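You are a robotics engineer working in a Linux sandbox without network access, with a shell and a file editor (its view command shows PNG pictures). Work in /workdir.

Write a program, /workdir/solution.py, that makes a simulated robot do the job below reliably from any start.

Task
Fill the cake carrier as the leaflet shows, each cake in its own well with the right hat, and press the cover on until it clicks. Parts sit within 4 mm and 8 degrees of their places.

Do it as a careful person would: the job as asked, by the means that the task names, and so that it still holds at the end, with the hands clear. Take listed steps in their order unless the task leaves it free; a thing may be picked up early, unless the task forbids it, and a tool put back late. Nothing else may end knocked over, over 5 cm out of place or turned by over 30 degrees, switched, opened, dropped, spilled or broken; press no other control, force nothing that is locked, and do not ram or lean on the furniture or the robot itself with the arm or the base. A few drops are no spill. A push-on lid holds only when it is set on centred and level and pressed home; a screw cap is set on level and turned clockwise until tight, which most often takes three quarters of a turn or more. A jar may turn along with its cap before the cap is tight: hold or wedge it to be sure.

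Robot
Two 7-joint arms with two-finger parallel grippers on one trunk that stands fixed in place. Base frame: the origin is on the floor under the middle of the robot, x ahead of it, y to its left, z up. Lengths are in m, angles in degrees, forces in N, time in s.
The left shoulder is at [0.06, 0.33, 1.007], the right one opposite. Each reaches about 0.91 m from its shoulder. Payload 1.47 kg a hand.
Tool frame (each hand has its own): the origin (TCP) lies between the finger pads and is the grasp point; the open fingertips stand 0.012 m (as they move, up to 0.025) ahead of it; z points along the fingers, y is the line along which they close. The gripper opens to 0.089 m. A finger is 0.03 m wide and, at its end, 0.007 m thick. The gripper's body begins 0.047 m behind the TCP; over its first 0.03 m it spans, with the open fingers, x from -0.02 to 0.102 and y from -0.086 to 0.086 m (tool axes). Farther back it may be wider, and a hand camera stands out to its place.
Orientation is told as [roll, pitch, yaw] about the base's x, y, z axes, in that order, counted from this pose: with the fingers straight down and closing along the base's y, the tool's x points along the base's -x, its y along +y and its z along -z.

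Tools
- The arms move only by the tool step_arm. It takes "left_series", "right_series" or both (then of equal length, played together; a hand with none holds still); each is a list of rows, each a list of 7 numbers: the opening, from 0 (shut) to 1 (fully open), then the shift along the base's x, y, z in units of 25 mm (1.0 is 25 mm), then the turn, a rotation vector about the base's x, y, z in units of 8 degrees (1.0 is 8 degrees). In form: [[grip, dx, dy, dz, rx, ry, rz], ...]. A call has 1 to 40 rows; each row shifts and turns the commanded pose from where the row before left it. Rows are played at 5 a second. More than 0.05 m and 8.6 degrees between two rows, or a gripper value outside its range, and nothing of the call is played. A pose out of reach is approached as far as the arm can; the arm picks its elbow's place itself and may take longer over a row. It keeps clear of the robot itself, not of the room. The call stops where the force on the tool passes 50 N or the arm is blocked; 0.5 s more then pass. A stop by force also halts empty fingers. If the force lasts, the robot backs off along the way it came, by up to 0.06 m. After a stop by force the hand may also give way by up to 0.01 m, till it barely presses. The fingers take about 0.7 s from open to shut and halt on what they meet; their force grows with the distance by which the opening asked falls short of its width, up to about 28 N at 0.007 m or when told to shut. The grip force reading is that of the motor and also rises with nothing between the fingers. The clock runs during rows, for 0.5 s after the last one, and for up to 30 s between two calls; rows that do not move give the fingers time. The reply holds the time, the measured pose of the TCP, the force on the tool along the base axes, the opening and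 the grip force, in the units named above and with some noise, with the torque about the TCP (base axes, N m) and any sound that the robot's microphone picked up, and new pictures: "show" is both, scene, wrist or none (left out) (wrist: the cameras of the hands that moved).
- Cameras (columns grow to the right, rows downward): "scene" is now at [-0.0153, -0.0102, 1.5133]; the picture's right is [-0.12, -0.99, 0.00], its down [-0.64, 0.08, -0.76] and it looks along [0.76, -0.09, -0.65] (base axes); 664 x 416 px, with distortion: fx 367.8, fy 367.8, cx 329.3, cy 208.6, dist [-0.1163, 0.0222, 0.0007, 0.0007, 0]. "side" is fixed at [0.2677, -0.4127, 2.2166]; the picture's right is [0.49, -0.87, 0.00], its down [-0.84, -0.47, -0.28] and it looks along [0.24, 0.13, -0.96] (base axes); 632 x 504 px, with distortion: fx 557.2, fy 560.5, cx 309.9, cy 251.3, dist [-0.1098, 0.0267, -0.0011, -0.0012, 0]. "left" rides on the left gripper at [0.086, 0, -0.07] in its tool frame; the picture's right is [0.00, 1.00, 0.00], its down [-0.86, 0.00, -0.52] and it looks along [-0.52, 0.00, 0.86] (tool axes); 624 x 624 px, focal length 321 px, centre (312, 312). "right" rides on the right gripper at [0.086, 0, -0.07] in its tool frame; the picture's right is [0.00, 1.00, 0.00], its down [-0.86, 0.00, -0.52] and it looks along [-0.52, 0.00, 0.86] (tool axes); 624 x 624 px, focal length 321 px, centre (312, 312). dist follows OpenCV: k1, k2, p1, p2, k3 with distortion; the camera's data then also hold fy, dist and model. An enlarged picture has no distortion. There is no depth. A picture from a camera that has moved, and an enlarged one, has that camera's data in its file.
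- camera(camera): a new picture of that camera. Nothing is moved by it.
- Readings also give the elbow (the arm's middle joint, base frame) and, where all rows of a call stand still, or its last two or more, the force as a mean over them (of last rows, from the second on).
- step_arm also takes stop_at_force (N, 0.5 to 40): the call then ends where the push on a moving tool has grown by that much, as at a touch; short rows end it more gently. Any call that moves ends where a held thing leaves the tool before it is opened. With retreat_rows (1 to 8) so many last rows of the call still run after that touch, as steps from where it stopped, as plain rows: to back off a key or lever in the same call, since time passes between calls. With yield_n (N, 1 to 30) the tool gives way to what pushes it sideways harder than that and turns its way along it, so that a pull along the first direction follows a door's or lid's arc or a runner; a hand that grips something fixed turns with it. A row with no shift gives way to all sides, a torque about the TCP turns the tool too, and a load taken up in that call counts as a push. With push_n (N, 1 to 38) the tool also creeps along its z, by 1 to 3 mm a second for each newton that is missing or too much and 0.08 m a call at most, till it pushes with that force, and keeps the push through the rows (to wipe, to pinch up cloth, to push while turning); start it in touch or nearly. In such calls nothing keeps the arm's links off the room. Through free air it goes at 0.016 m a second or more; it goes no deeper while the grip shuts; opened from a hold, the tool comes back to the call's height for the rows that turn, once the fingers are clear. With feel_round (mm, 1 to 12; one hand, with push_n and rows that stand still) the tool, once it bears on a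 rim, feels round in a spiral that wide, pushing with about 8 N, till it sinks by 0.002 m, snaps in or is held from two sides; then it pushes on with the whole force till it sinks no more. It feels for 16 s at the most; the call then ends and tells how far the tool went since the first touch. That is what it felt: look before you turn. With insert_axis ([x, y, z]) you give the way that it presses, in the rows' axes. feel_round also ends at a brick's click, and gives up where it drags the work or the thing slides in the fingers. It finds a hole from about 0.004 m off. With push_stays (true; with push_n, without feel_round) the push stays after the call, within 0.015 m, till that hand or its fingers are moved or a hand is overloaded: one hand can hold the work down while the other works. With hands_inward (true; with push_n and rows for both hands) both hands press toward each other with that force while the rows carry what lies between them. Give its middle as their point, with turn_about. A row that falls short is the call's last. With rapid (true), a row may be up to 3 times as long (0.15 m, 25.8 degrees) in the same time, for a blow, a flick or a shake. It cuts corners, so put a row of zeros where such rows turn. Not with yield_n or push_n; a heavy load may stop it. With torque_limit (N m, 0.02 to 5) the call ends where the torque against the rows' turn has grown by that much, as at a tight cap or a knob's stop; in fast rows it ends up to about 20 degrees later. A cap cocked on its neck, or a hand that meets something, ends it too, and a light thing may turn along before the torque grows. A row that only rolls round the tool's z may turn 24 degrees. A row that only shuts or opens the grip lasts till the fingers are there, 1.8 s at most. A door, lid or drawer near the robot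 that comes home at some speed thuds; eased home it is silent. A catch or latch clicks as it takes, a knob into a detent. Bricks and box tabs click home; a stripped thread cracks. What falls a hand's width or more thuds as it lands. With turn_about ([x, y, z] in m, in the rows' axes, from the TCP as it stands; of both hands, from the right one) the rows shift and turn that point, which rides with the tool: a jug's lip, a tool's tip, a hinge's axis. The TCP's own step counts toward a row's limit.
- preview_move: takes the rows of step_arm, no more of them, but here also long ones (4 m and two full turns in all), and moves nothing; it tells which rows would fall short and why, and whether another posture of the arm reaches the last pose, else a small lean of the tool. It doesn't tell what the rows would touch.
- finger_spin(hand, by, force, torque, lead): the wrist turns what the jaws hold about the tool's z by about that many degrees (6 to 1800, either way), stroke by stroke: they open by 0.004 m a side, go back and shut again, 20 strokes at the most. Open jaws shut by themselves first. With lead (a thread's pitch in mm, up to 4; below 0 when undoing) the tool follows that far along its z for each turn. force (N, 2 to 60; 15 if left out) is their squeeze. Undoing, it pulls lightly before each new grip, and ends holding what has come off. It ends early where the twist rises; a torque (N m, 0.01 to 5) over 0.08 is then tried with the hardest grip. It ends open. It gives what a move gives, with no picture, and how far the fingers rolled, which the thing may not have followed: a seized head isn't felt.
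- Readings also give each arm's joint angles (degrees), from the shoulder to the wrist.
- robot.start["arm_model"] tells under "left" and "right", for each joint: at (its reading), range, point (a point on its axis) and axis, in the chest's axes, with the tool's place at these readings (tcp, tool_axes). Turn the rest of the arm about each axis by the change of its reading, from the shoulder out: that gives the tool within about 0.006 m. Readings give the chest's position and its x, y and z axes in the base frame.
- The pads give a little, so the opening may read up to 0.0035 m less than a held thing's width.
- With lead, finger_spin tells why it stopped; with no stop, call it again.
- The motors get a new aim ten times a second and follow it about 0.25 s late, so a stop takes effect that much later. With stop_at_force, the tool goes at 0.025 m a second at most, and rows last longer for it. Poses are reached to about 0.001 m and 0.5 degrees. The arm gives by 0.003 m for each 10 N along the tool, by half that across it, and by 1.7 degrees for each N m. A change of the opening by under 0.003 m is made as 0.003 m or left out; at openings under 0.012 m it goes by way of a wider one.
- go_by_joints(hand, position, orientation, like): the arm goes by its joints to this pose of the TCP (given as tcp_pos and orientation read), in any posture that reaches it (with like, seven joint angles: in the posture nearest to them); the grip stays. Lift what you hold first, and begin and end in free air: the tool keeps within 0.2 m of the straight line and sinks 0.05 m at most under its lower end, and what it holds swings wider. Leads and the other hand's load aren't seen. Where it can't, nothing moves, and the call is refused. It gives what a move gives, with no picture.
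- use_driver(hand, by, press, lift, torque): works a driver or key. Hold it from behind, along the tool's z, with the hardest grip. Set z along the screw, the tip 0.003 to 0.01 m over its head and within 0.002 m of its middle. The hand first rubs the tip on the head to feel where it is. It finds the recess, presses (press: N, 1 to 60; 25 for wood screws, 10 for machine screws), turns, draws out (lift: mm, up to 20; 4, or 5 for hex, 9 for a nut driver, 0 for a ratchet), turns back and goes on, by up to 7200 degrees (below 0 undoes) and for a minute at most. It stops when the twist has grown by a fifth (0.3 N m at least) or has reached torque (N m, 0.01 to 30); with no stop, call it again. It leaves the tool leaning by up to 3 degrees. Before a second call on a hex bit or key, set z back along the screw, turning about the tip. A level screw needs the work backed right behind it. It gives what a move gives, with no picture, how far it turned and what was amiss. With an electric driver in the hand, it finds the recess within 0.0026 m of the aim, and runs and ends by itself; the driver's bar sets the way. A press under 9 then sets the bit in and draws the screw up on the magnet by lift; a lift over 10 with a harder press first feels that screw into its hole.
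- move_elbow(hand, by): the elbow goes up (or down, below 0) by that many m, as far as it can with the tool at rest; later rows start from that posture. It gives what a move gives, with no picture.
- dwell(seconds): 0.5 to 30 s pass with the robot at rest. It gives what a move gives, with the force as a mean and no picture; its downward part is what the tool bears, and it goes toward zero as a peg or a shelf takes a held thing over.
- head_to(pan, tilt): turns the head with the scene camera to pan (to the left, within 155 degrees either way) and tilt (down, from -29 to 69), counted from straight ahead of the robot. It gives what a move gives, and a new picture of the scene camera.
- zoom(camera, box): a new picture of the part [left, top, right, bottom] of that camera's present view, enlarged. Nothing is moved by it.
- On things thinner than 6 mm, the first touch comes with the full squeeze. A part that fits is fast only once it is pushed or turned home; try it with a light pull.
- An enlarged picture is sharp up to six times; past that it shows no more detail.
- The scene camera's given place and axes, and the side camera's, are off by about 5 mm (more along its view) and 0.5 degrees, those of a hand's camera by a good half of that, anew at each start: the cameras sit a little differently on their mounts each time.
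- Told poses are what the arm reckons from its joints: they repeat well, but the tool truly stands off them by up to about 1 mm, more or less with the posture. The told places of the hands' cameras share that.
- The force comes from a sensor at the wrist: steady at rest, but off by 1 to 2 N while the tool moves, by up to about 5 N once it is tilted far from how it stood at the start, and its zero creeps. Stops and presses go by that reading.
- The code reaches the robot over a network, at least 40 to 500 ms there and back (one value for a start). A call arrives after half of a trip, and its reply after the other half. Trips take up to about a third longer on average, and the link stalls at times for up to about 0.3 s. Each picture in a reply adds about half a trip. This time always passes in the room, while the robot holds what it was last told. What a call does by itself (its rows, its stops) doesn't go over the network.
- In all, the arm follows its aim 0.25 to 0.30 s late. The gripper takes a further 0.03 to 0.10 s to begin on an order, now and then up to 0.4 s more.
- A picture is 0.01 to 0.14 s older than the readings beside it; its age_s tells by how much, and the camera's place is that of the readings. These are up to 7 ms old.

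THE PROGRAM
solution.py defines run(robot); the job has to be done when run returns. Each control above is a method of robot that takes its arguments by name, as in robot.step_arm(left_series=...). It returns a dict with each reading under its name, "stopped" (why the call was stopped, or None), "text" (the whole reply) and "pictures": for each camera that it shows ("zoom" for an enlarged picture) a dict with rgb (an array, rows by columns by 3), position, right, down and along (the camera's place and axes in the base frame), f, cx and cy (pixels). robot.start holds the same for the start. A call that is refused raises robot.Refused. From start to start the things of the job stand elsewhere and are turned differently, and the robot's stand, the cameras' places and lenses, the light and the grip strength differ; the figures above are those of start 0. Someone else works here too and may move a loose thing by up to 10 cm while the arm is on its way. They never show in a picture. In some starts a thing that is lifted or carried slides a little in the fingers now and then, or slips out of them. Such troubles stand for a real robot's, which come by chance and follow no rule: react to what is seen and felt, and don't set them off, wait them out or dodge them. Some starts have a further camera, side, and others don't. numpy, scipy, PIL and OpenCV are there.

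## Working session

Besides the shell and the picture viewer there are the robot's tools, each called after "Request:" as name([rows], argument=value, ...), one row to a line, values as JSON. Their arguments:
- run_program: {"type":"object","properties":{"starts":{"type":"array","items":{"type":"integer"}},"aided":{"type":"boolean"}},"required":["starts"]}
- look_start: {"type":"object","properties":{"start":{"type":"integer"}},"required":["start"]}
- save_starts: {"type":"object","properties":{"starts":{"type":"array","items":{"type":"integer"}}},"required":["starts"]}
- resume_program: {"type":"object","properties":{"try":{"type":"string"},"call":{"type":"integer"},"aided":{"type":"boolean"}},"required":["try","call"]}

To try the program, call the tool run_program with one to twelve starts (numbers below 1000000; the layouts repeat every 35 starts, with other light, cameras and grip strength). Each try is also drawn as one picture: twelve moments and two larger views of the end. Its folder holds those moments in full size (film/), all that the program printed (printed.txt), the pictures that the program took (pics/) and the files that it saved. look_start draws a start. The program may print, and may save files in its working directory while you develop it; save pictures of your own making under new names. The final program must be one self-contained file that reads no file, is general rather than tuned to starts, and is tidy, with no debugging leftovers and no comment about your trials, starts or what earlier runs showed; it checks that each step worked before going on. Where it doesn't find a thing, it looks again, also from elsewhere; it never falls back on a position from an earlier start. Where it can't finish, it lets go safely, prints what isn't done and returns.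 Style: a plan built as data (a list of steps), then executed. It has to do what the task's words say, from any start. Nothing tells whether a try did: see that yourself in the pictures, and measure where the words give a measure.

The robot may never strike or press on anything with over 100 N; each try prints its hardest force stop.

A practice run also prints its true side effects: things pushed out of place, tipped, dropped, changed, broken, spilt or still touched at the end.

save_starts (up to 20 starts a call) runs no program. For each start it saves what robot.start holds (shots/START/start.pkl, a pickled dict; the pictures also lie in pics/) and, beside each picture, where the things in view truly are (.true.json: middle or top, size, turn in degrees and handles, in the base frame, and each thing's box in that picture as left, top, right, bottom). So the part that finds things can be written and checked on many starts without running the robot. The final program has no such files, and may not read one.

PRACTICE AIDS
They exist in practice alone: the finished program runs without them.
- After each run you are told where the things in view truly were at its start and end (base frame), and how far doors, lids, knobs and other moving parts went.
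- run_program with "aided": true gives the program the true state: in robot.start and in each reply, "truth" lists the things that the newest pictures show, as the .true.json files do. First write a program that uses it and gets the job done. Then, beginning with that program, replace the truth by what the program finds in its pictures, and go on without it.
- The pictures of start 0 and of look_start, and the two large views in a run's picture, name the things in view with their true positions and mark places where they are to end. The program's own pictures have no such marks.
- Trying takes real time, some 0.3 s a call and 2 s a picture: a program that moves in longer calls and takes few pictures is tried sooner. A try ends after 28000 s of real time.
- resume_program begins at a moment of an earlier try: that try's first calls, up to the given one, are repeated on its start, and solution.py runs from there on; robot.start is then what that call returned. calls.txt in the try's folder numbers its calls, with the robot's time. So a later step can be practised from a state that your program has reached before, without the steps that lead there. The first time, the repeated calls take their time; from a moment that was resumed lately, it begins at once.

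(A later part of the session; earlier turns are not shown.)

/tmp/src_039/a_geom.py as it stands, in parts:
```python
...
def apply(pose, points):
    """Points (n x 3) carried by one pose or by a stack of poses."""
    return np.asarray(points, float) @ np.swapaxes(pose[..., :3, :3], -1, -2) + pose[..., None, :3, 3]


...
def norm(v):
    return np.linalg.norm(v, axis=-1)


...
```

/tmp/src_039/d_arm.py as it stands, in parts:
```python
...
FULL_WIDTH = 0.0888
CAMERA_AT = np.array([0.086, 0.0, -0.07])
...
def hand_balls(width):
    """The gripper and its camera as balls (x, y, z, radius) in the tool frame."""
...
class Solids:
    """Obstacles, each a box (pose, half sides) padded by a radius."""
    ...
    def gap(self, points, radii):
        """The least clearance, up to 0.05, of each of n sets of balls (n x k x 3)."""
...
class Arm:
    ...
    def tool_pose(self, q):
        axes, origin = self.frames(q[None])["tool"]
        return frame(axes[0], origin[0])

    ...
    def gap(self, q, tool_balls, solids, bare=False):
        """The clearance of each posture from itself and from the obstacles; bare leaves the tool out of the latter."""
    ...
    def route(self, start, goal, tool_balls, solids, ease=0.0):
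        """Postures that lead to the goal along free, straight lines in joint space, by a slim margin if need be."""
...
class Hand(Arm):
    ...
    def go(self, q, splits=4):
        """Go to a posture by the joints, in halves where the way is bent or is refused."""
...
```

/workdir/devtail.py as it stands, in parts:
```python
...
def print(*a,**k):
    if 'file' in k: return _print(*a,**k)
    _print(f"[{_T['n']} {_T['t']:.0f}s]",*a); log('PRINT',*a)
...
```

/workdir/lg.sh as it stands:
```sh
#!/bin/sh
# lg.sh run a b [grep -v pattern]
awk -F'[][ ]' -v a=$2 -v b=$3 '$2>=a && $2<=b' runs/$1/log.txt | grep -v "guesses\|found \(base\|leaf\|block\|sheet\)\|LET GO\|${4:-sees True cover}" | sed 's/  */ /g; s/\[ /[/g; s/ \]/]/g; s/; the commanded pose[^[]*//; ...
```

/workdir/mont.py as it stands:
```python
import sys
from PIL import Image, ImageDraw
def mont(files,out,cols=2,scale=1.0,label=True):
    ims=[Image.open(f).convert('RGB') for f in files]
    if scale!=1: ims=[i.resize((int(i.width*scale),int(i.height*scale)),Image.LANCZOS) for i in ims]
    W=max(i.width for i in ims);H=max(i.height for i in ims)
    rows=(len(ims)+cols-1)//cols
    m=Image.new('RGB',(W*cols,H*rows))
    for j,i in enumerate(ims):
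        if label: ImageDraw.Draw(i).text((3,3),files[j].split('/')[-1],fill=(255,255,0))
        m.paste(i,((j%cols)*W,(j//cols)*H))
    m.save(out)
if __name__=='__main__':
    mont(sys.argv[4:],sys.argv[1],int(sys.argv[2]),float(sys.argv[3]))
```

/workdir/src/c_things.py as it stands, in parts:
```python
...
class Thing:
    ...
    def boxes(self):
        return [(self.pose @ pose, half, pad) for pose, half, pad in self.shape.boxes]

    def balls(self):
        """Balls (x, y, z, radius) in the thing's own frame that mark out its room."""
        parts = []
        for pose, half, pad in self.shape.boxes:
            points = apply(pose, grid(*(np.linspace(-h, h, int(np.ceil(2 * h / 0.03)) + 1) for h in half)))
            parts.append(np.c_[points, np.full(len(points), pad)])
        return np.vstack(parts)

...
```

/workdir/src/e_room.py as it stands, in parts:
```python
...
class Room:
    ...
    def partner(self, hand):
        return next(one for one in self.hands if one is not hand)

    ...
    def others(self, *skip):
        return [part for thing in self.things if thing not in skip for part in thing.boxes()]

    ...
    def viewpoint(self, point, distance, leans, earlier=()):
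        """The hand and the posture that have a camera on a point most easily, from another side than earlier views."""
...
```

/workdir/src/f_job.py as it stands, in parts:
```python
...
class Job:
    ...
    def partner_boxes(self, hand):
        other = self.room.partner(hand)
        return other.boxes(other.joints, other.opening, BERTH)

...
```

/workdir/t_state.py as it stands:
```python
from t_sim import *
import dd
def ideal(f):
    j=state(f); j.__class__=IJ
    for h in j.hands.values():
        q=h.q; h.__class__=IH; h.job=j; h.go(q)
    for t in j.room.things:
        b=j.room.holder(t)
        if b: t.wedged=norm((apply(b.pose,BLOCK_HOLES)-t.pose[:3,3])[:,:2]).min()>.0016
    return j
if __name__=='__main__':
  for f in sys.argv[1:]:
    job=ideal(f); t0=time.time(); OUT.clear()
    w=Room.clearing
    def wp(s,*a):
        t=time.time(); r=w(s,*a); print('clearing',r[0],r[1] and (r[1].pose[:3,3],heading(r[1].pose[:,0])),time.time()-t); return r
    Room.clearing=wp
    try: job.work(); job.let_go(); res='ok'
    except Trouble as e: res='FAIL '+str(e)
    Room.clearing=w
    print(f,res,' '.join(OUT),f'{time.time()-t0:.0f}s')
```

Request:
run_program(starts=[20,21,22,24,23,12], aided=true)

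```text
start 20: the program ran to its end; ended at 1451 s after 753 calls; force stops 0; side effects: none; picture: runs/040_start20/film.png
truly, at the start (base frame, m): teal carrier base middle [0.679, 0.032, 0.751], turned 175.0 degrees; white six well insert middle [0.748, 0.305, 0.761], turned -90.0 degrees; lemon bite cake middle [0.592, 0.295, 0.767], turned -86.0 degrees; blue hat pick middle [0.714, -0.157, 0.751], turned -118.0 degrees; red velvet bite cake middle [0.473, 0.407, 0.767], turned 76.0 degrees; green hat pick middle [0.692, -0.447, 0.75], turned 25.0 degrees; chocolate bite cake middle [0.598, 0.426, 0.767], turned 12.0 degrees; pink hat pick middle [0.664, -0.15, 0.75], turned -88.0 degrees; chocolate bite cake middle [0.581, 0.226, 0.767], turned 4.0 degrees; pink hat pick middle [0.574, -0.493, 0.751], turned 51.0 degrees; red velvet bite cake middle [0.502, 0.198, 0.767], turned -34.0 degrees; green hat pick middle [0.555, -0.289, 0.78], turned -170.0 degrees; lemon bite cake middle [0.51, 0.29, 0.767], turned -86.0 degrees; blue hat pick middle [0.484, -0.478, 0.751], turned -84.0 degrees; clear carrier cover middle [0.726, -0.31, 0.811], turned -12.0 degrees; pick block middle [0.543, -0.311, 0.752], turned -89.0 degrees
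truly, at the end (base frame, m): teal carrier base middle [0.682, 0.034, 0.751], turned 175.0 degrees; white six well insert middle [0.682, 0.033, 0.765], turned 175.0 degrees; lemon bite cake middle [0.603, 0.0, 0.767], turned -139.0 degrees; blue hat pick middle [0.762, 0.068, 0.806], turned -96.0 degrees; red velvet bite cake middle [0.686, 0.072, 0.767], turned -27.0 degrees; green hat pick middle [0.687, 0.072, 0.806], turned -17.0 degrees; chocolate bite cake middle [0.61, 0.08, 0.767], turned 13.0 degrees; pink hat pick middle [0.611, 0.08, 0.806], turned -101.0 degrees; chocolate bite cake middle [0.755, -0.013, 0.767], turned 8.0 degrees; pink hat pick middle [0.756, -0.013, 0.806], turned -69.0 degrees; red velvet bite cake middle [0.679, -0.007, 0.767], turned -95.0 degrees; green hat pick middle [0.679, -0.008, 0.806], turned -134.0 degrees; lemon bite cake middle [0.762, 0.068, 0.767], turned -138.0 degrees; blue hat pick middle [0.604, 0.0, 0.806], turned -131.0 degrees; clear carrier cover middle [0.682, 0.034, 0.815], turned -5.0 degrees; small baking sheet middle [0.551, 0.293, 0.742], turned -86.0 degrees
[98 185s] the lemon cake is not where it was
[274 512s] injected
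[751 1450s] The carrier is filled and its cover has clicked home.
calls 751 sim 1450s real 1626s cpu 116s mem 309

start 21: the program ran to its end; ended at 1118 s after 637 calls; force stops 0; side effects: none; picture: runs/040_start21/film.png
truly, at the start (base frame, m): teal carrier base middle [0.568, 0.006, 0.751], turned -88.0 degrees; white six well insert middle [0.641, 0.317, 0.761], turned -86.0 degrees; lemon bite cake middle [0.504, 0.299, 0.767], turned -132.0 degrees; blue hat pick middle [0.643, -0.471, 0.751], turned -140.0 degrees; red velvet bite cake middle [0.386, 0.447, 0.766], turned -98.0 degrees; green hat pick middle [0.43, -0.216, 0.757], turned 12.0 degrees; chocolate bite cake middle [0.501, 0.425, 0.767], turned 88.0 degrees; pink hat pick middle [0.408, -0.193, 0.751], turned 173.0 degrees; chocolate bite cake middle [0.489, 0.208, 0.767], turned 103.0 degrees; pink hat pick middle [0.518, -0.183, 0.758], turned 161.0 degrees; red velvet bite cake middle [0.389, 0.153, 0.765], turned -30.0 degrees; green hat pick middle [0.593, -0.462, 0.75], turned -32.0 degrees; lemon bite cake middle [0.414, 0.307, 0.767], turned -87.0 degrees; blue hat pick middle [0.564, -0.196, 0.751], turned 72.0 degrees; clear carrier cover middle [0.814, -0.31, 0.811], turned -36.0 degrees; pick block middle [0.479, -0.285, 0.752], turned -86.0 degrees
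truly, at the end (base frame, m): teal carrier base middle [0.571, 0.008, 0.751], turned -88.0 degrees; white six well insert middle [0.571, 0.007, 0.765], turned -88.0 degrees; lemon bite cake middle [0.614, -0.067, 0.767], turned -173.0 degrees; blue hat pick middle [0.614, -0.067, 0.806], turned -71.0 degrees; red velvet bite cake middle [0.531, 0.006, 0.767], turned -132.0 degrees; green hat pick middle [0.531, 0.006, 0.806], turned 25.0 degrees; chocolate bite cake middle [0.534, -0.071, 0.767], turned 53.0 degrees; pink hat pick middle [0.608, 0.085, 0.806], turned -135.0 degrees; chocolate bite cake middle [0.608, 0.085, 0.767], turned 61.0 degrees; pink hat pick middle [0.534, -0.07, 0.806], turned -12.0 degrees; red velvet bite cake middle [0.611, 0.009, 0.767], turned 13.0 degrees; green hat pick middle [0.611, 0.01, 0.806], turned -80.0 degrees; lemon bite cake middle [0.528, 0.081, 0.767], turned -55.0 degrees; blue hat pick middle [0.528, 0.082, 0.806], turned -110.0 degrees; clear carrier cover middle [0.571, 0.008, 0.815], turned 92.0 degrees; small baking sheet middle [0.455, 0.309, 0.742], turned -87.0 degrees
[237 398s] injected
[290 490s] the pink hat is not where it was
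[636 1118s] The carrier is filled and its cover has clicked home.
calls 636 sim 1118s real 1255s cpu 110s mem 312

start 22: the program ran to its end; ended at 1062 s after 547 calls; force stops 0; side effects: none; picture: runs/040_start22/film.png
truly, at the start (base frame, m): teal carrier base middle [0.586, -0.135, 0.751], turned 3.0 degrees; white six well insert middle [0.672, 0.163, 0.761], turned -93.0 degrees; lemon bite cake middle [0.519, 0.162, 0.767], turned -95.0 degrees; blue hat pick middle [0.378, -0.179, 0.751], turned -20.0 degrees; red velvet bite cake middle [0.449, 0.367, 0.763], turned -159.0 degrees; green hat pick middle [0.466, -0.323, 0.751], turned -70.0 degrees; chocolate bite cake middle [0.546, 0.271, 0.767], turned -109.0 degrees; pink hat pick middle [0.556, -0.461, 0.751], turned 52.0 degrees; chocolate bite cake middle [0.511, 0.074, 0.767], turned -95.0 degrees; pink hat pick middle [0.443, -0.494, 0.75], turned 48.0 degrees; red velvet bite cake middle [0.431, 0.049, 0.767], turned -85.0 degrees; green hat pick middle [0.519, -0.345, 0.75], turned 120.0 degrees; lemon bite cake middle [0.411, 0.159, 0.767], turned 154.0 degrees; blue hat pick middle [0.474, -0.436, 0.751], turned 45.0 degrees; clear carrier cover middle [0.711, -0.465, 0.811], turned -5.0 degrees; pick block middle [0.396, -0.412, 0.752], turned -97.0 degrees
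truly, at the end (base frame, m): teal carrier base middle [0.593, -0.134, 0.751], turned 3.0 degrees; white six well insert middle [0.593, -0.134, 0.765], turned -177.0 degrees; lemon bite cake middle [0.668, -0.089, 0.767], turned -135.0 degrees; blue hat pick middle [0.668, -0.089, 0.806], turned -91.0 degrees; red velvet bite cake middle [0.592, -0.095, 0.767], turned 103.0 degrees; green hat pick middle [0.592, -0.095, 0.806], turned 42.0 degrees; chocolate bite cake middle [0.516, -0.099, 0.767], turned -149.0 degrees; pink hat pick middle [0.517, -0.099, 0.806], turned 24.0 degrees; chocolate bite cake middle [0.672, -0.171, 0.767], turned -172.0 degrees; pink hat pick middle [0.673, -0.171, 0.806], turned -86.0 degrees; red velvet bite cake middle [0.595, -0.172, 0.767], turned -33.0 degrees; green hat pick middle [0.596, -0.172, 0.806], turned -40.0 degrees; lemon bite cake middle [0.521, -0.178, 0.767], turned 146.0 degrees; blue hat pick middle [0.52, -0.178, 0.806], turned -44.0 degrees; clear carrier cover middle [0.593, -0.134, 0.815], turned 3.0 degrees; pick block middle [0.396, -0.412, 0.752], turned -97.0 degrees
[231 441s] injected
[545 1062s] The carrier is filled and its cover has clicked home.
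calls 545 sim 1062s real 1191s cpu 79s mem 295

start 24: the program ran to its end; ended at 872 s after 478 calls; force stops 0; side effects: none; picture: runs/040_start24/film.png
truly, at the start (base frame, m): teal carrier base middle [0.581, 0.036, 0.751], turned -87.0 degrees; white six well insert middle [0.666, 0.357, 0.761], turned -86.0 degrees; lemon bite cake middle [0.497, 0.289, 0.767], turned 68.0 degrees; blue hat pick middle [0.467, -0.398, 0.75], turned -66.0 degrees; red velvet bite cake middle [0.411, 0.423, 0.767], turned 57.0 degrees; green hat pick middle [0.51, -0.454, 0.751], turned 66.0 degrees; chocolate bite cake middle [0.532, 0.446, 0.767], turned 1.0 degrees; pink hat pick middle [0.406, 0.067, 0.751], turned 51.0 degrees; chocolate bite cake middle [0.553, 0.214, 0.767], turned 3.0 degrees; pink hat pick middle [0.411, -0.049, 0.75], turned 102.0 degrees; red velvet bite cake middle [0.4, 0.229, 0.766], turned -116.0 degrees; green hat pick middle [0.441, -0.376, 0.75], turned -84.0 degrees; lemon bite cake middle [0.388, 0.307, 0.765], turned -178.0 degrees; blue hat pick middle [0.423, -0.102, 0.751], turned 95.0 degrees; clear carrier cover middle [0.729, -0.317, 0.811], turned 48.0 degrees; small baking sheet middle [0.478, 0.314, 0.742], turned -86.0 degrees
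truly, at the end (base frame, m): teal carrier base middle [0.581, 0.04, 0.751], turned -87.0 degrees; white six well insert middle [0.581, 0.039, 0.765], turned -87.0 degrees; lemon bite cake middle [0.624, -0.034, 0.767], turned 33.0 degrees; blue hat pick middle [0.624, -0.034, 0.806], turned 44.0 degrees; red velvet bite cake middle [0.62, 0.041, 0.767], turned 25.0 degrees; green hat pick middle [0.62, 0.041, 0.806], turned 7.0 degrees; chocolate bite cake middle [0.617, 0.117, 0.767], turned -66.0 degrees; pink hat pick middle [0.617, 0.117, 0.806], turned -51.0 degrees; chocolate bite cake middle [0.544, -0.038, 0.767], turned -17.0 degrees; pink hat pick middle [0.545, -0.038, 0.806], turned -75.0 degrees; red velvet bite cake middle [0.542, 0.037, 0.767], turned -80.0 degrees; green hat pick middle [0.541, 0.038, 0.806], turned 118.0 degrees; lemon bite cake middle [0.538, 0.112, 0.767], turned -164.0 degrees; blue hat pick middle [0.537, 0.111, 0.806], turned -100.0 degrees; clear carrier cover middle [0.581, 0.04, 0.815], turned 93.0 degrees; small baking sheet middle [0.478, 0.314, 0.742], turned -86.0 degrees
[223 404s] injected
[475 872s] The carrier is filled and its cover has clicked home.
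calls 475 sim 872s real 1045s cpu 73s mem 306

start 23: the program ran to its end; ended at 1340 s after 641 calls; force stops 0; side effects: none; picture: runs/040_start23/film.png
truly, at the start (base frame, m): teal carrier base middle [0.59, 0.056, 0.751], turned -3.0 degrees; white six well insert middle [0.64, 0.289, 0.761], turned -93.0 degrees; lemon bite cake middle [0.51, 0.32, 0.767], turned -93.0 degrees; blue hat pick middle [0.385, -0.586, 0.75], turned 163.0 degrees; red velvet bite cake middle [0.411, 0.471, 0.766], turned -49.0 degrees; green hat pick middle [0.42, -0.462, 0.76], turned -3.0 degrees; chocolate bite cake middle [0.532, 0.469, 0.765], turned -179.0 degrees; pink hat pick middle [0.376, -0.289, 0.75], turned 23.0 degrees; chocolate bite cake middle [0.506, 0.232, 0.767], turned -93.0 degrees; pink hat pick middle [0.642, -0.106, 0.751], turned -100.0 degrees; red velvet bite cake middle [0.419, 0.194, 0.767], turned 103.0 degrees; green hat pick middle [0.571, -0.051, 0.75], turned -106.0 degrees; lemon bite cake middle [0.429, 0.324, 0.767], turned -93.0 degrees; blue hat pick middle [0.348, -0.39, 0.75], turned 47.0 degrees; clear carrier cover middle [0.7, -0.317, 0.811], turned -32.0 degrees; small baking sheet middle [0.47, 0.322, 0.742], turned -93.0 degrees
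truly, at the end (base frame, m): teal carrier base middle [0.591, 0.056, 0.751], turned -2.0 degrees; white six well insert middle [0.591, 0.056, 0.765], turned 178.0 degrees; lemon bite cake middle [0.668, 0.093, 0.767], turned -162.0 degrees; blue hat pick middle [0.668, 0.094, 0.806], turned -47.0 degrees; red velvet bite cake middle [0.589, 0.015, 0.767], turned -164.0 degrees; green hat pick middle [0.589, 0.014, 0.806], turned 57.0 degrees; chocolate bite cake middle [0.665, 0.013, 0.767], turned 110.0 degrees; pink hat pick middle [0.517, 0.099, 0.806], turned 111.0 degrees; chocolate bite cake middle [0.517, 0.099, 0.767], turned -67.0 degrees; pink hat pick middle [0.666, 0.013, 0.806], turned -41.0 degrees; red velvet bite cake middle [0.592, 0.095, 0.767], turned 34.0 degrees; green hat pick middle [0.592, 0.095, 0.806], turned -52.0 degrees; lemon bite cake middle [0.513, 0.018, 0.767], turned -114.0 degrees; blue hat pick middle [0.513, 0.018, 0.806], turned 27.0 degrees; clear carrier cover middle [0.591, 0.056, 0.815], turned -2.0 degrees; small baking sheet middle [0.47, 0.322, 0.742], turned -93.0 degrees
[251 520s] injected
[276 567s] the left arm refused a move: it found no way there; nothing moved
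[287 591s] no base is to be seen
[311 644s] the left arm refused a move: it found no way there; nothing moved
[632 1340s] The carrier is filled and its cover has clicked home.
calls 632 sim 1340s real 1440s cpu 107s mem 308

start 12: the program ran to its end; ended at 859 s after 490 calls; force stops 0; side effects: none; picture: runs/040_start12/film.png
truly, at the start (base frame, m): teal carrier base middle [0.689, 0.001, 0.751], turned -83.0 degrees; white six well insert middle [0.762, 0.345, 0.761], turned -91.0 degrees; lemon bite cake middle [0.6, 0.287, 0.767], turned -83.0 degrees; blue hat pick middle [0.524, 0.085, 0.751], turned -2.0 degrees; red velvet bite cake middle [0.484, 0.355, 0.767], turned -11.0 degrees; green hat pick middle [0.519, -0.173, 0.75], turned -169.0 degrees; chocolate bite cake middle [0.601, 0.418, 0.767], turned 16.0 degrees; pink hat pick middle [0.571, -0.129, 0.751], turned -101.0 degrees; chocolate bite cake middle [0.631, 0.183, 0.767], turned -107.0 degrees; pink hat pick middle [0.496, -0.008, 0.75], turned 63.0 degrees; red velvet bite cake middle [0.508, 0.181, 0.767], turned -15.0 degrees; green hat pick middle [0.885, 0.083, 0.75], turned -69.0 degrees; lemon bite cake middle [0.475, 0.261, 0.765], turned -5.0 degrees; blue hat pick middle [0.829, -0.128, 0.75], turned 119.0 degrees; clear carrier cover middle [0.822, -0.358, 0.811], turned 116.0 degrees; small baking sheet middle [0.559, 0.282, 0.742], turned -83.0 degrees
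truly, at the end (base frame, m): teal carrier base middle [0.693, 0.0, 0.751], turned -83.0 degrees; white six well insert middle [0.693, -0.001, 0.765], turned -83.0 degrees; lemon bite cake middle [0.744, -0.072, 0.767], turned -112.0 degrees; blue hat pick middle [0.646, 0.069, 0.806], turned -101.0 degrees; red velvet bite cake middle [0.655, -0.006, 0.767], turned -6.0 degrees; green hat pick middle [0.735, 0.003, 0.806], turned -174.0 degrees; chocolate bite cake middle [0.664, -0.082, 0.767], turned -18.0 degrees; pink hat pick middle [0.665, -0.082, 0.806], turned 14.0 degrees; chocolate bite cake middle [0.725, 0.079, 0.767], turned -136.0 degrees; pink hat pick middle [0.725, 0.079, 0.806], turned -76.0 degrees; red velvet bite cake middle [0.734, 0.003, 0.767], turned 16.0 degrees; green hat pick middle [0.655, -0.007, 0.806], turned 50.0 degrees; lemon bite cake middle [0.646, 0.069, 0.767], turned 41.0 degrees; blue hat pick middle [0.744, -0.073, 0.806], turned -77.0 degrees; clear carrier cover middle [0.693, 0.0, 0.815], turned -83.0 degrees; pick block middle [0.616, -0.31, 0.752], turned -83.0 degrees
[220 381s] injected
[489 859s] The carrier is filled and its cover has clicked home.
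calls 489 sim 859s real 1071s cpu 71s mem 312
```

```bash
cd /workdir; awk -F'[][ ]' '$2>=266 && $2<=330' runs/040_start23/log.txt | grep -v "sees True .*cake\|found \(leaf\|block\|sheet\|cover\)\|guesses \(leaf\|block\|sheet\|cover\)\|LET GO\|transfer\|sees True \(base\|insert\)" | sed 's/  */ /g; s/\[ /[/g; s/ \]/]/g' | cut -c1-170; echo; W=200 ./lg.sh 040_start22 528 545 "sees True \(insert\|.* cake\|.* hat\)\|transfer"; python stats.py 040 | grep -v POSTURE | cut -c1-150 | sed 's/  */ /g'
```

```text
[270 556s] closer blue hat [0.357 -0.393 0.753] 1 ['blue hat q0.87 at [0.347 -0.391 0.751] tilt 102 err [-0.6 -1.2 0.8] ttilt 103']
[276 567s] PRINT the left arm refused a move: it found no way there; nothing moved
[278 574s] SURVEY
[287 591s] guesses base []
[287 591s] PRINT no base is to be seen
[288 595s] SURVEY
[297 612s] guesses base [([0.59, 0.055, 0.751], 0.81)]
[297 612s] found base q0.81 at [0.59 0.055 0.751] tilt 0 err [0.5 -0.6 -0.] ttilt 0 dyaw 0.5
[297 612s] REVIEW
[300 618s] guesses blue hat [([0.358, -0.391, 0.753], 0.76), ([0.415, -0.322, 0.753], 0.49)]
[305 632s] closer blue hat [0.358 -0.391 0.753] 1 ['blue hat q0.89 at [0.347 -0.391 0.751] tilt 101 err [-0.7 -0.9 0.9] ttilt 103']
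[311 644s] PRINT the left arm refused a move: it found no way there; nothing moved
[313 649s] SURVEY
[322 665s] guesses base [([0.59, 0.055, 0.751], 0.83)]
[322 665s] found base q0.83 at [0.59 0.055 0.751] tilt 0 err [0.4 -0.8 -0.] ttilt 0 dyaw 0.4
[322 665s] REVIEW
[325 671s] guesses blue hat [([0.358, -0.391, 0.753], 0.71), ([0.335, -0.381, 0.753], 0.28)]
[330 683s] closer blue hat [0.358 -0.391 0.753] 1 ['blue hat q0.88 at [0.348 -0.391 0.751] tilt 102 err [-0.5 -0.7 0.8] ttilt 103']

[529] lower short 0.5 xy [0.3 0.3] ang 0.4 F [0.1 0.4 0.5] w 0.0461
[531] MOVED clear carrier cover [0.711, -0.466, 0.811] [0.711, -0.466, 0.89]
[532] MOVED clear carrier cover [0.711, -0.466, 0.89] [0.63, -0.374, 0.944]
[533] MOVED clear carrier cover [0.63, -0.374, 0.944] [0.587, -0.135, 0.929]
[535] hold True cover q0.83 at [0.587 -0.136 0.93] tilt 0 err [-0.4 -0.2 0.7] ttilt 0 dyaw 0.1 shift [-0.9 -0. 0.1] [0. 0.3 -0.2] w 0.016 27.9
[537] sees True base q0.94 at [0.589 -0.136 0.751] tilt 0 err [2.2 -0.7 0.] ttilt 0 dyaw 0.0
[539] MOVED clear carrier cover [0.59, -0.135, 0.929] [0.59, -0.135, 0.844]
[540] MOVED clear carrier cover [0.59, -0.135, 0.844] [0.589, -0.135, 0.817]
[540] lower short 2.1 xy [-0.1 0.1] ang 0.2 F [-1.5 0.6 2.3] w 0.016
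[541] ! step_arm stopped in row 12 (right hand): force['heard: snap'] [[-0.2, 0.2, -0.2], [-2.4, 0.3, 1.8]]
[541] release w 0.016
[545] PRINT The carrier is filled and its cover has clicked home.
hold cake up 36 min [61. -0.8 -1.9 -1.1 -1. ] med [78.5 0.1 -0.3 0.9 0. ] max [94. 1.4 1. 3.9 2. ]
hold cover up 6 min [81. -0.4 -1.1 -0.2 0. ] med [90.5 0.5 -0.2 0.6 0. ] max [101. 1.6 0.2 1.1 1. ]
hold hat lie 26 min [61. -0.8 -2.3 -3.8 -1. ] med [95.5 0.1 -0.2 0.6 0.5] max [101. 0.8 1.1 2.7 12. ]
hold hat up 36 min [70. -0.5 -1.7 -2.3 -1. ] med [88.5 0.4 -0.3 -0.3 0. ] max [101. 1.5 1.2 2. 1. ]
hold insert up 6 min [87. -0.2 -1.9 -1.5 -1. ] med [95. 0.2 -0.7 -0.7 0. ] max [96. 1.1 -0. 1. 1. ]
sees base up 34 min [40. -1.7 -3.5 -0.1 0. ] med [98.5 0.8 -0.1 0. 0. ] max [100. 2.5 3.6 0.1 0. ]
sees block up 3 min [64. 0.3 -0.3 0. 0. ] med [72. 0.3 -0.2 0. 0. ] max [74. 0.9 -0.1 0. 0. ]
sees cake up 200 min [61. -1.1 -2.2 -1.5 -2. ] med [93. 0.5 -0.4 0. 0. ] max [100. 2.3 2.1 3.1 3. ]
sees cover up 84 min [68. -1.2 -3.3 -0.7 0. ] med [75. 0.9 -0.9 0.1 0. ] max [97. 1.8 2. 0.5 0. ]
sees hat lie 63 min [68. -1.1 -3.6 -0.7 -1. ] med [92. 0.1 -0.1 0.5 0. ] max [97. 2.6 1.3 0.8 1. ]
sees hat up 79 min [70. -1.1 -1.5 -2.8 0. ] med [93. 0. -0.6 2.3 0. ] max [97. 1.5 1.9 4.3 1. ]
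sees insert up 64 min [78. -0.4 -2.1 -0.6 0. ] med [98. 0.5 -0.6 0. 0. ] max [100. 1.8 0.7 0.6 0. ]
snap force 6 min [-0.7 -0.7 -0.6 -2.4 -1.1 -0.2] med [-0.2 0. 0.1 -0.8 -0.1 1. ] max [0. 0.2 0.8 2.1 0.4 1.8]
040_start12 [386 665s] hold False green hat q0.68 at [ 0.529 -0. 0.831] tilt 103 err [ 0.3 -0.2 0.7] ttilt 103 shift [0. 0. 0.] [0. 0. 0.] w 0.
040_start12 cover [484 847s] lower short 2.3 xy [-0.6 0.6] ang 0.2 F [-0.7 -1.1 2.3] w 0.016
040_start20 cake [94 180s] lower short 10.9 xy [0.3 0.2] ang 0.1 F [-0.3 -0.5 0.3] w 0.0655
040_start20 [98 185s] sees False lemon cake q0.02 at [0.592 0.295 0.768] tilt 1 err [ 19.3 -57.4 0.6] ttilt 0
040_start20 cake [203 386s] lower short 2.1 xy [ 0.5 -0.2] ang 0.3 F [-0.1 -0.4 0.8] w 0.0429
040_start20 cake [249 464s] lower short 2.2 xy [0.5 0.2] ang 0.5 F [ 0.1 -0.4 0.2] w 0.0429
040_start20 hat [466 903s] lower short 10.1 xy [-0.4 -0.1] ang 0.3 F [-0.6 -0.5 0.1] w 0.0
040_start20 cover [745 1434s] lower short 3.2 xy [ 0.2 -0.4] ang 0.3 F [ 0.4 -0.2 3. ] w 0.0161
040_start21 [290 490s] sees False pink hat q0.03 at [ 0.447 -0.232 0.87 ] tilt 46 err [-31. 49.4 95.6] ttilt 103
040_start22 cake [107 212s] lower short 2.8 xy [0.5 0.1] ang 0.3 F [-0.2 0.6 1.2] w 0.0424
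040_start22 cover [540 1049s] lower short 2.1 xy [-0.1 0.1] ang 0.2 F [-1.5 0.6 2.3] w 0.016
040_start24 cake [83 158s] lower short 3.8 xy [ 0.4 -0.3] ang 0.4 F [ 0.1 -0.3 0.4] w 0.0429
040_start24 cake [107 201s] lower short 3.0 xy [ 0.2 -0.6] ang 0.1 F [ 0. -0.1 0.5] w 0.0429
040_start24 cake [130 241s] lower short 3.5 xy [ 0.2 -0.2] ang 0.4 F [ 0.1 -0.1 -0.2] w 0.0423
040_start24 cake [153 278s] lower short 2.9 xy [ 0.4 -0.6] ang 0.5 F [ 0.1 -0.2 -0.1] w 0.0423
040_start24 cake [176 318s] lower short 2.5 xy [0.4 0.2] ang 0.5 F [-0.2 0.2 0. ] w 0.0429
040_start24 cake [199 356s] lower short 2.4 xy [ 0.6 -0.3] ang 0.2 F [ 0.1 -0.1 -0.4] w 0.0429
040_start24 [363 660s] hold False blue hat q0.72 at [ 0.646 -0.154 0.831] tilt 103 err [ 0.8 -0. 1.5] ttilt 103 shift [0. 0. 0.] [0. 0. 0.] w 0.0
```

```bash
cd /workdir && grep -h "closer.* 2 \[" runs/040_start*/log.txt | sed 's/  */ /g; s/\[ /[/g; s/ \]/]/g; s/ [0-9]*s\] closer//' | cut -c1-150; sed -n 270,278p runs/040_start23/calls.txt; python mont.py pics/m.png 4 0.55 runs/040_start12/v/0386*MISS*.jpg runs/040_start24/v/0363*MISS*.jpg $(ls runs/040_start21/v/02[5-8]*stereo*pink*.jpg | tail -2)
```

```text
[246 pink hat [0.584 -0.113 0.753] 2 []
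[254 pink hat [0.616 -0.306 0.777] 2 ['pink hat q0.85 at [0.619 -0.316 0.776] tilt 103 err [0. -1. 1.2] ttilt 104']
[33 pink hat [0.654 -0.15 0.753] 2 ['pink hat q0.86 at [0.664 -0.151 0.751] tilt 103 err [0.2 -1.1 0.6] ttilt 103']
[126 pink hat [0.654 -0.15 0.753] 2 ['pink hat q0.85 at [0.664 -0.151 0.751] tilt 102 err [0.3 -0.9 0.7] ttilt 103']
[297 blue hat [0.544 -0.327 0.753] 2 ['blue hat q0.89 at [0.546 -0.308 0.774] tilt 103 err [0.4 0. -0.9] ttilt 104']
[307 pink hat [0.654 -0.15 0.753] 2 ['pink hat q0.85 at [0.664 -0.151 0.751] tilt 102 err [0.3 -1. 0.8] ttilt 103']
[44 green hat [0.425 -0.223 0.753] 2 ['green hat q0.95 at [0.43 -0.216 0.757] tilt 69 err [-0.1 -0.1 0.4] ttilt 68']
[51 blue hat [0.577 -0.198 0.753] 2 ['blue hat q0.90 at [0.566 -0.195 0.751] tilt 103 err [1.8 0.6 -0.4] ttilt 104']
[263 pink hat [0.394 -0.213 0.753] 2 ['pink hat q0.51 at [0.447 -0.232 0.87] tilt 46 err [-31. 49.4 95.6] ttilt 103']
[276 green hat [0.428 -0.222 0.753] 2 ['green hat q0.95 at [0.43 -0.216 0.757] tilt 69 err [0. 0.2 0.4] ttilt 68']
[316 pink hat [0.478 -0.293 0.753] 2 ['pink hat q0.94 at [0.479 -0.28 0.775] tilt 102 err [0.9 0.7 0.6] ttilt 103']
[329 green hat [0.423 -0.224 0.753] 2 ['green hat q0.94 at [0.43 -0.216 0.757] tilt 70 err [0.2 0.1 0.2] ttilt 68']
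[256 blue hat [0.399 -0.422 0.753] 2 ['blue hat q0.90 at [0.399 -0.409 0.776] tilt 103 err [-0.3 -0.4 1.2] ttilt 104']
[275 green hat [0.478 -0.329 0.753] 2 ['green hat q0.78 at [0.466 -0.324 0.751] tilt 103 err [0.4 -0.8 -0.4] ttilt 104']
[23 red velvet cake [0.419 0.193 0.77] 2 ['red velvet cake q0.96 at [0.42 0.194 0.767] tilt 1 err [0.6 -0.2 0.2] ttilt 0']
[38 blue hat [0.35 -0.401 0.795] 2 []
[59 green hat [0.562 -0.056 0.753] 2 ['green hat q0.81 at [0.571 -0.052 0.75] tilt 104 err [-0. -0.5 0.5] ttilt 103']
[67 green hat [0.416 -0.472 0.757] 2 ['green hat q0.94 at [0.419 -0.463 0.76] tilt 54 err [-0.9 -0.7 -0.5] ttilt 53']
[336 blue hat [0.421 -0.314 0.777] 2 ['blue hat q0.90 at [0.419 -0.301 0.776] tilt 103 err [-0.3 0.1 0.9] ttilt 104']
[347 pink hat [0.794 0.131 0.753] 2 []
[364 green hat [0.561 -0.056 0.753] 2 ['green hat q0.81 at [0.571 -0.052 0.751] tilt 104 err [-0. -0.6 0.5] ttilt 103']
[41 blue hat [0.468 -0.401 0.753] 2 ['blue hat q0.78 at [0.466 -0.398 0.755] tilt 104 err [-0.5 0. 4.5] ttilt 103']
[247 pink hat [0.506 -0.261 0.797] 2 ['pink hat q0.88 at [0.504 -0.274 0.776] tilt 103 err [0.4 0.2 1.6] ttilt 103']
270 556.8 s zoom
271 559.0 s go_by_joints
272 560.1 s step_arm
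273 560.4 s zoom
274 563.3 s go_by_joints
275 565.3 s go_by_joints
276 567.1 s go_by_joints
277 570.8 s go_by_joints
278 573.6 s go_by_joints
```

View /workdir/pics/m.png

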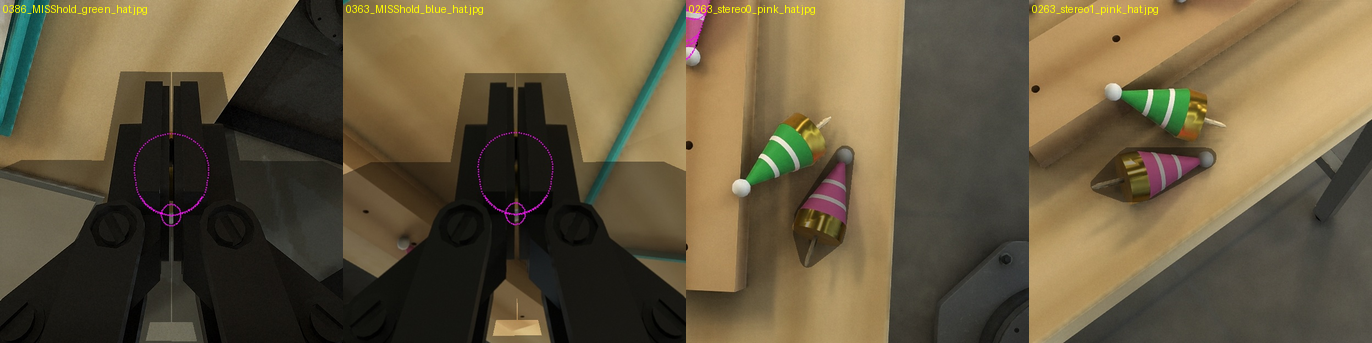

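```bash
cd /workdir && grep -h "refused" runs/0[23]*/log.txt runs/04*/log.txt | cut -c1-150; grep -l "refused" runs/0*/log.txt; ls runs/040_start23/st | tr '\n' ' '; ls runs/040_start23/pics | tail -3; cat > a.py <<'P'
from t_state import *
import json
j=ideal(sorted(glob.glob('runs/040_start23/st/*hat.pkl'))[0])
for h in j.hands.values(): h.go(h.home)
class V: pass
for p in ([.415,-.322,.753],[.421,-.314,.777]):
    p=np.array(p); h,q=j.room.viewpoint(p,.25,(0,15,30,-25,40)); v=V(); v.eye=apply(h.tool_pose(q),[CAMERA_AT])[0]
    h2,q2=j.room.viewpoint(p,.25,(0,15,30,-25,40),[v]); print(h.name,h2.name,np.degrees(q2).round(),h2.tool_pose(q2)[:3,3])
    o=j.room.partner(h2); B=hand_balls(FULL_WIDTH)
    S=Solids(j.room.boxes(h2,.055,j.partner_boxes(h2))+j.room.others()); r=[h2.home]+h2.route(h2.home,q2,B,S); print(len(r))
    for a,b in zip(r,r[1:]):
        for q in np.linspace(a,b,9):
            P,R=h2.balls(q[None],B); Q,R2=o.balls(o.home[None],B); D=norm(P[0][:,None]-Q[0])-R[:,None]-R2
            print(np.degrees(q).round(),h2.tool_pose(q)[:3,3].round(2),'other',D.min().round(3),np.unravel_index(D.argmin(),D.shape),'gap',h2.gap(q[None],B,S).round(3))
P
python a.py | sed 's/np.int64//g; s/  */ /g'
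```

```text
[136 263s] PRINT the right arm refused a move: it found no way there; nothing moved
[351 664s] PRINT the right arm refused a move: it found no way there; nothing moved
[276 567s] PRINT the left arm refused a move: it found no way there; nothing moved
[311 644s] PRINT the left arm refused a move: it found no way there; nothing moved
runs/021_start8/log.txt
runs/024_start8/log.txt
runs/040_start23/log.txt
0067_insert.pkl 0093_cake.pkl 0116_cake.pkl 0139_cake.pkl 0163_cake.pkl 0186_cake.pkl 0209_cake.pkl 0232_hat.pkl 0364_hat.pkl 0391_hat.pkl 0438_hat.pkl 0481_hat.pkl 0529_hat.pkl 0576_hat.pkl 0608_cover.pkl 691_zoom.png
693_zoom.json
693_zoom.png
left left [ 57. 46. 35. 91. 89. -50. -74.] [ 0.3288 -0.2584 0.8726]
2
[ -3. -40. -1. 140. -5. 49. 8.] [0.45 0.37 1.11] other 0.525 ((5), (5)) gap [0.05]
[ 4. -29. 4. 134. 7. 36. -2.] [0.52 0.26 1.13] other 0.511 ((32), (53)) gap [0.05]
[ 12. -18. 8. 128. 19. 24. -12.] [0.56 0.14 1.14] other 0.411 ((32), (53)) gap [0.05]
[ 19. -8. 13. 122. 31. 12. -23.] [0.57 0.02 1.15] other 0.314 ((32), (53)) gap [0.05]
[ 27. 3. 17. 116. 42. -1. -33.] [ 0.56 -0.08 1.13] other 0.221 ((32), (53)) gap [0.05]
[ 35. 14. 22. 110. 54. -13. -43.] [ 0.54 -0.16 1.1 ] other 0.136 ((32), (53)) gap [0.05]
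[ 42. 24. 26. 103. 66. -25. -54.] [ 0.49 -0.22 1.04] other 0.086 ((32), (53)) gap [0.05]
[ 50. 35. 31. 97. 78. -38. -64.] [ 0.42 -0.26 0.96] other 0.08 ((36), (53)) gap [0.046]
[ 57. 46. 35. 91. 89. -50. -74.] [ 0.33 -0.26 0.87] other 0.088 ((13), (1)) gap [0.047]
left left [ 43. 25. 28. 111. -87. 31. 102.] [ 0.3341 -0.2515 0.8966]
2
[ -3. -40. -1. 140. -5. 49. 8.] [0.45 0.37 1.11] other 0.525 ((5), (5)) gap [0.05]
[ 2. -32. 3. 137. -15. 46. 20.] [0.49 0.33 1.09] other 0.538 ((4), (4)) gap [0.05]
[ 8. -24. 6. 133. -25. 44. 32.] [0.52 0.26 1.08] other 0.505 ((32), (53)) gap [0.05]
[ 14. -16. 10. 129. -36. 42. 43.] [0.54 0.19 1.06] other 0.429 ((37), (53)) gap [0.05]
[ 20. -8. 13. 126. -46. 40. 55.] [0.54 0.1 1.04] other 0.348 ((37), (53)) gap [0.05]
[ 26. 0. 17. 122. -56. 38. 67.] [0.52 0.01 1.01] other 0.272 ((37), (53)) gap [0.05]
[ 31. 9. 21. 118. -66. 35. 78.] [ 0.48 -0.09 0.97] other 0.201 ((36), (53)) gap [0.05]
[ 37. 17. 24. 115. -77. 33. 90.] [ 0.42 -0.18 0.94] other 0.132 ((36), (53)) gap [0.05]
[ 43. 25. 28. 111. -87. 31. 102.] [ 0.33 -0.25 0.9 ] other 0.13 ((36), (53)) gap [0.05]
```

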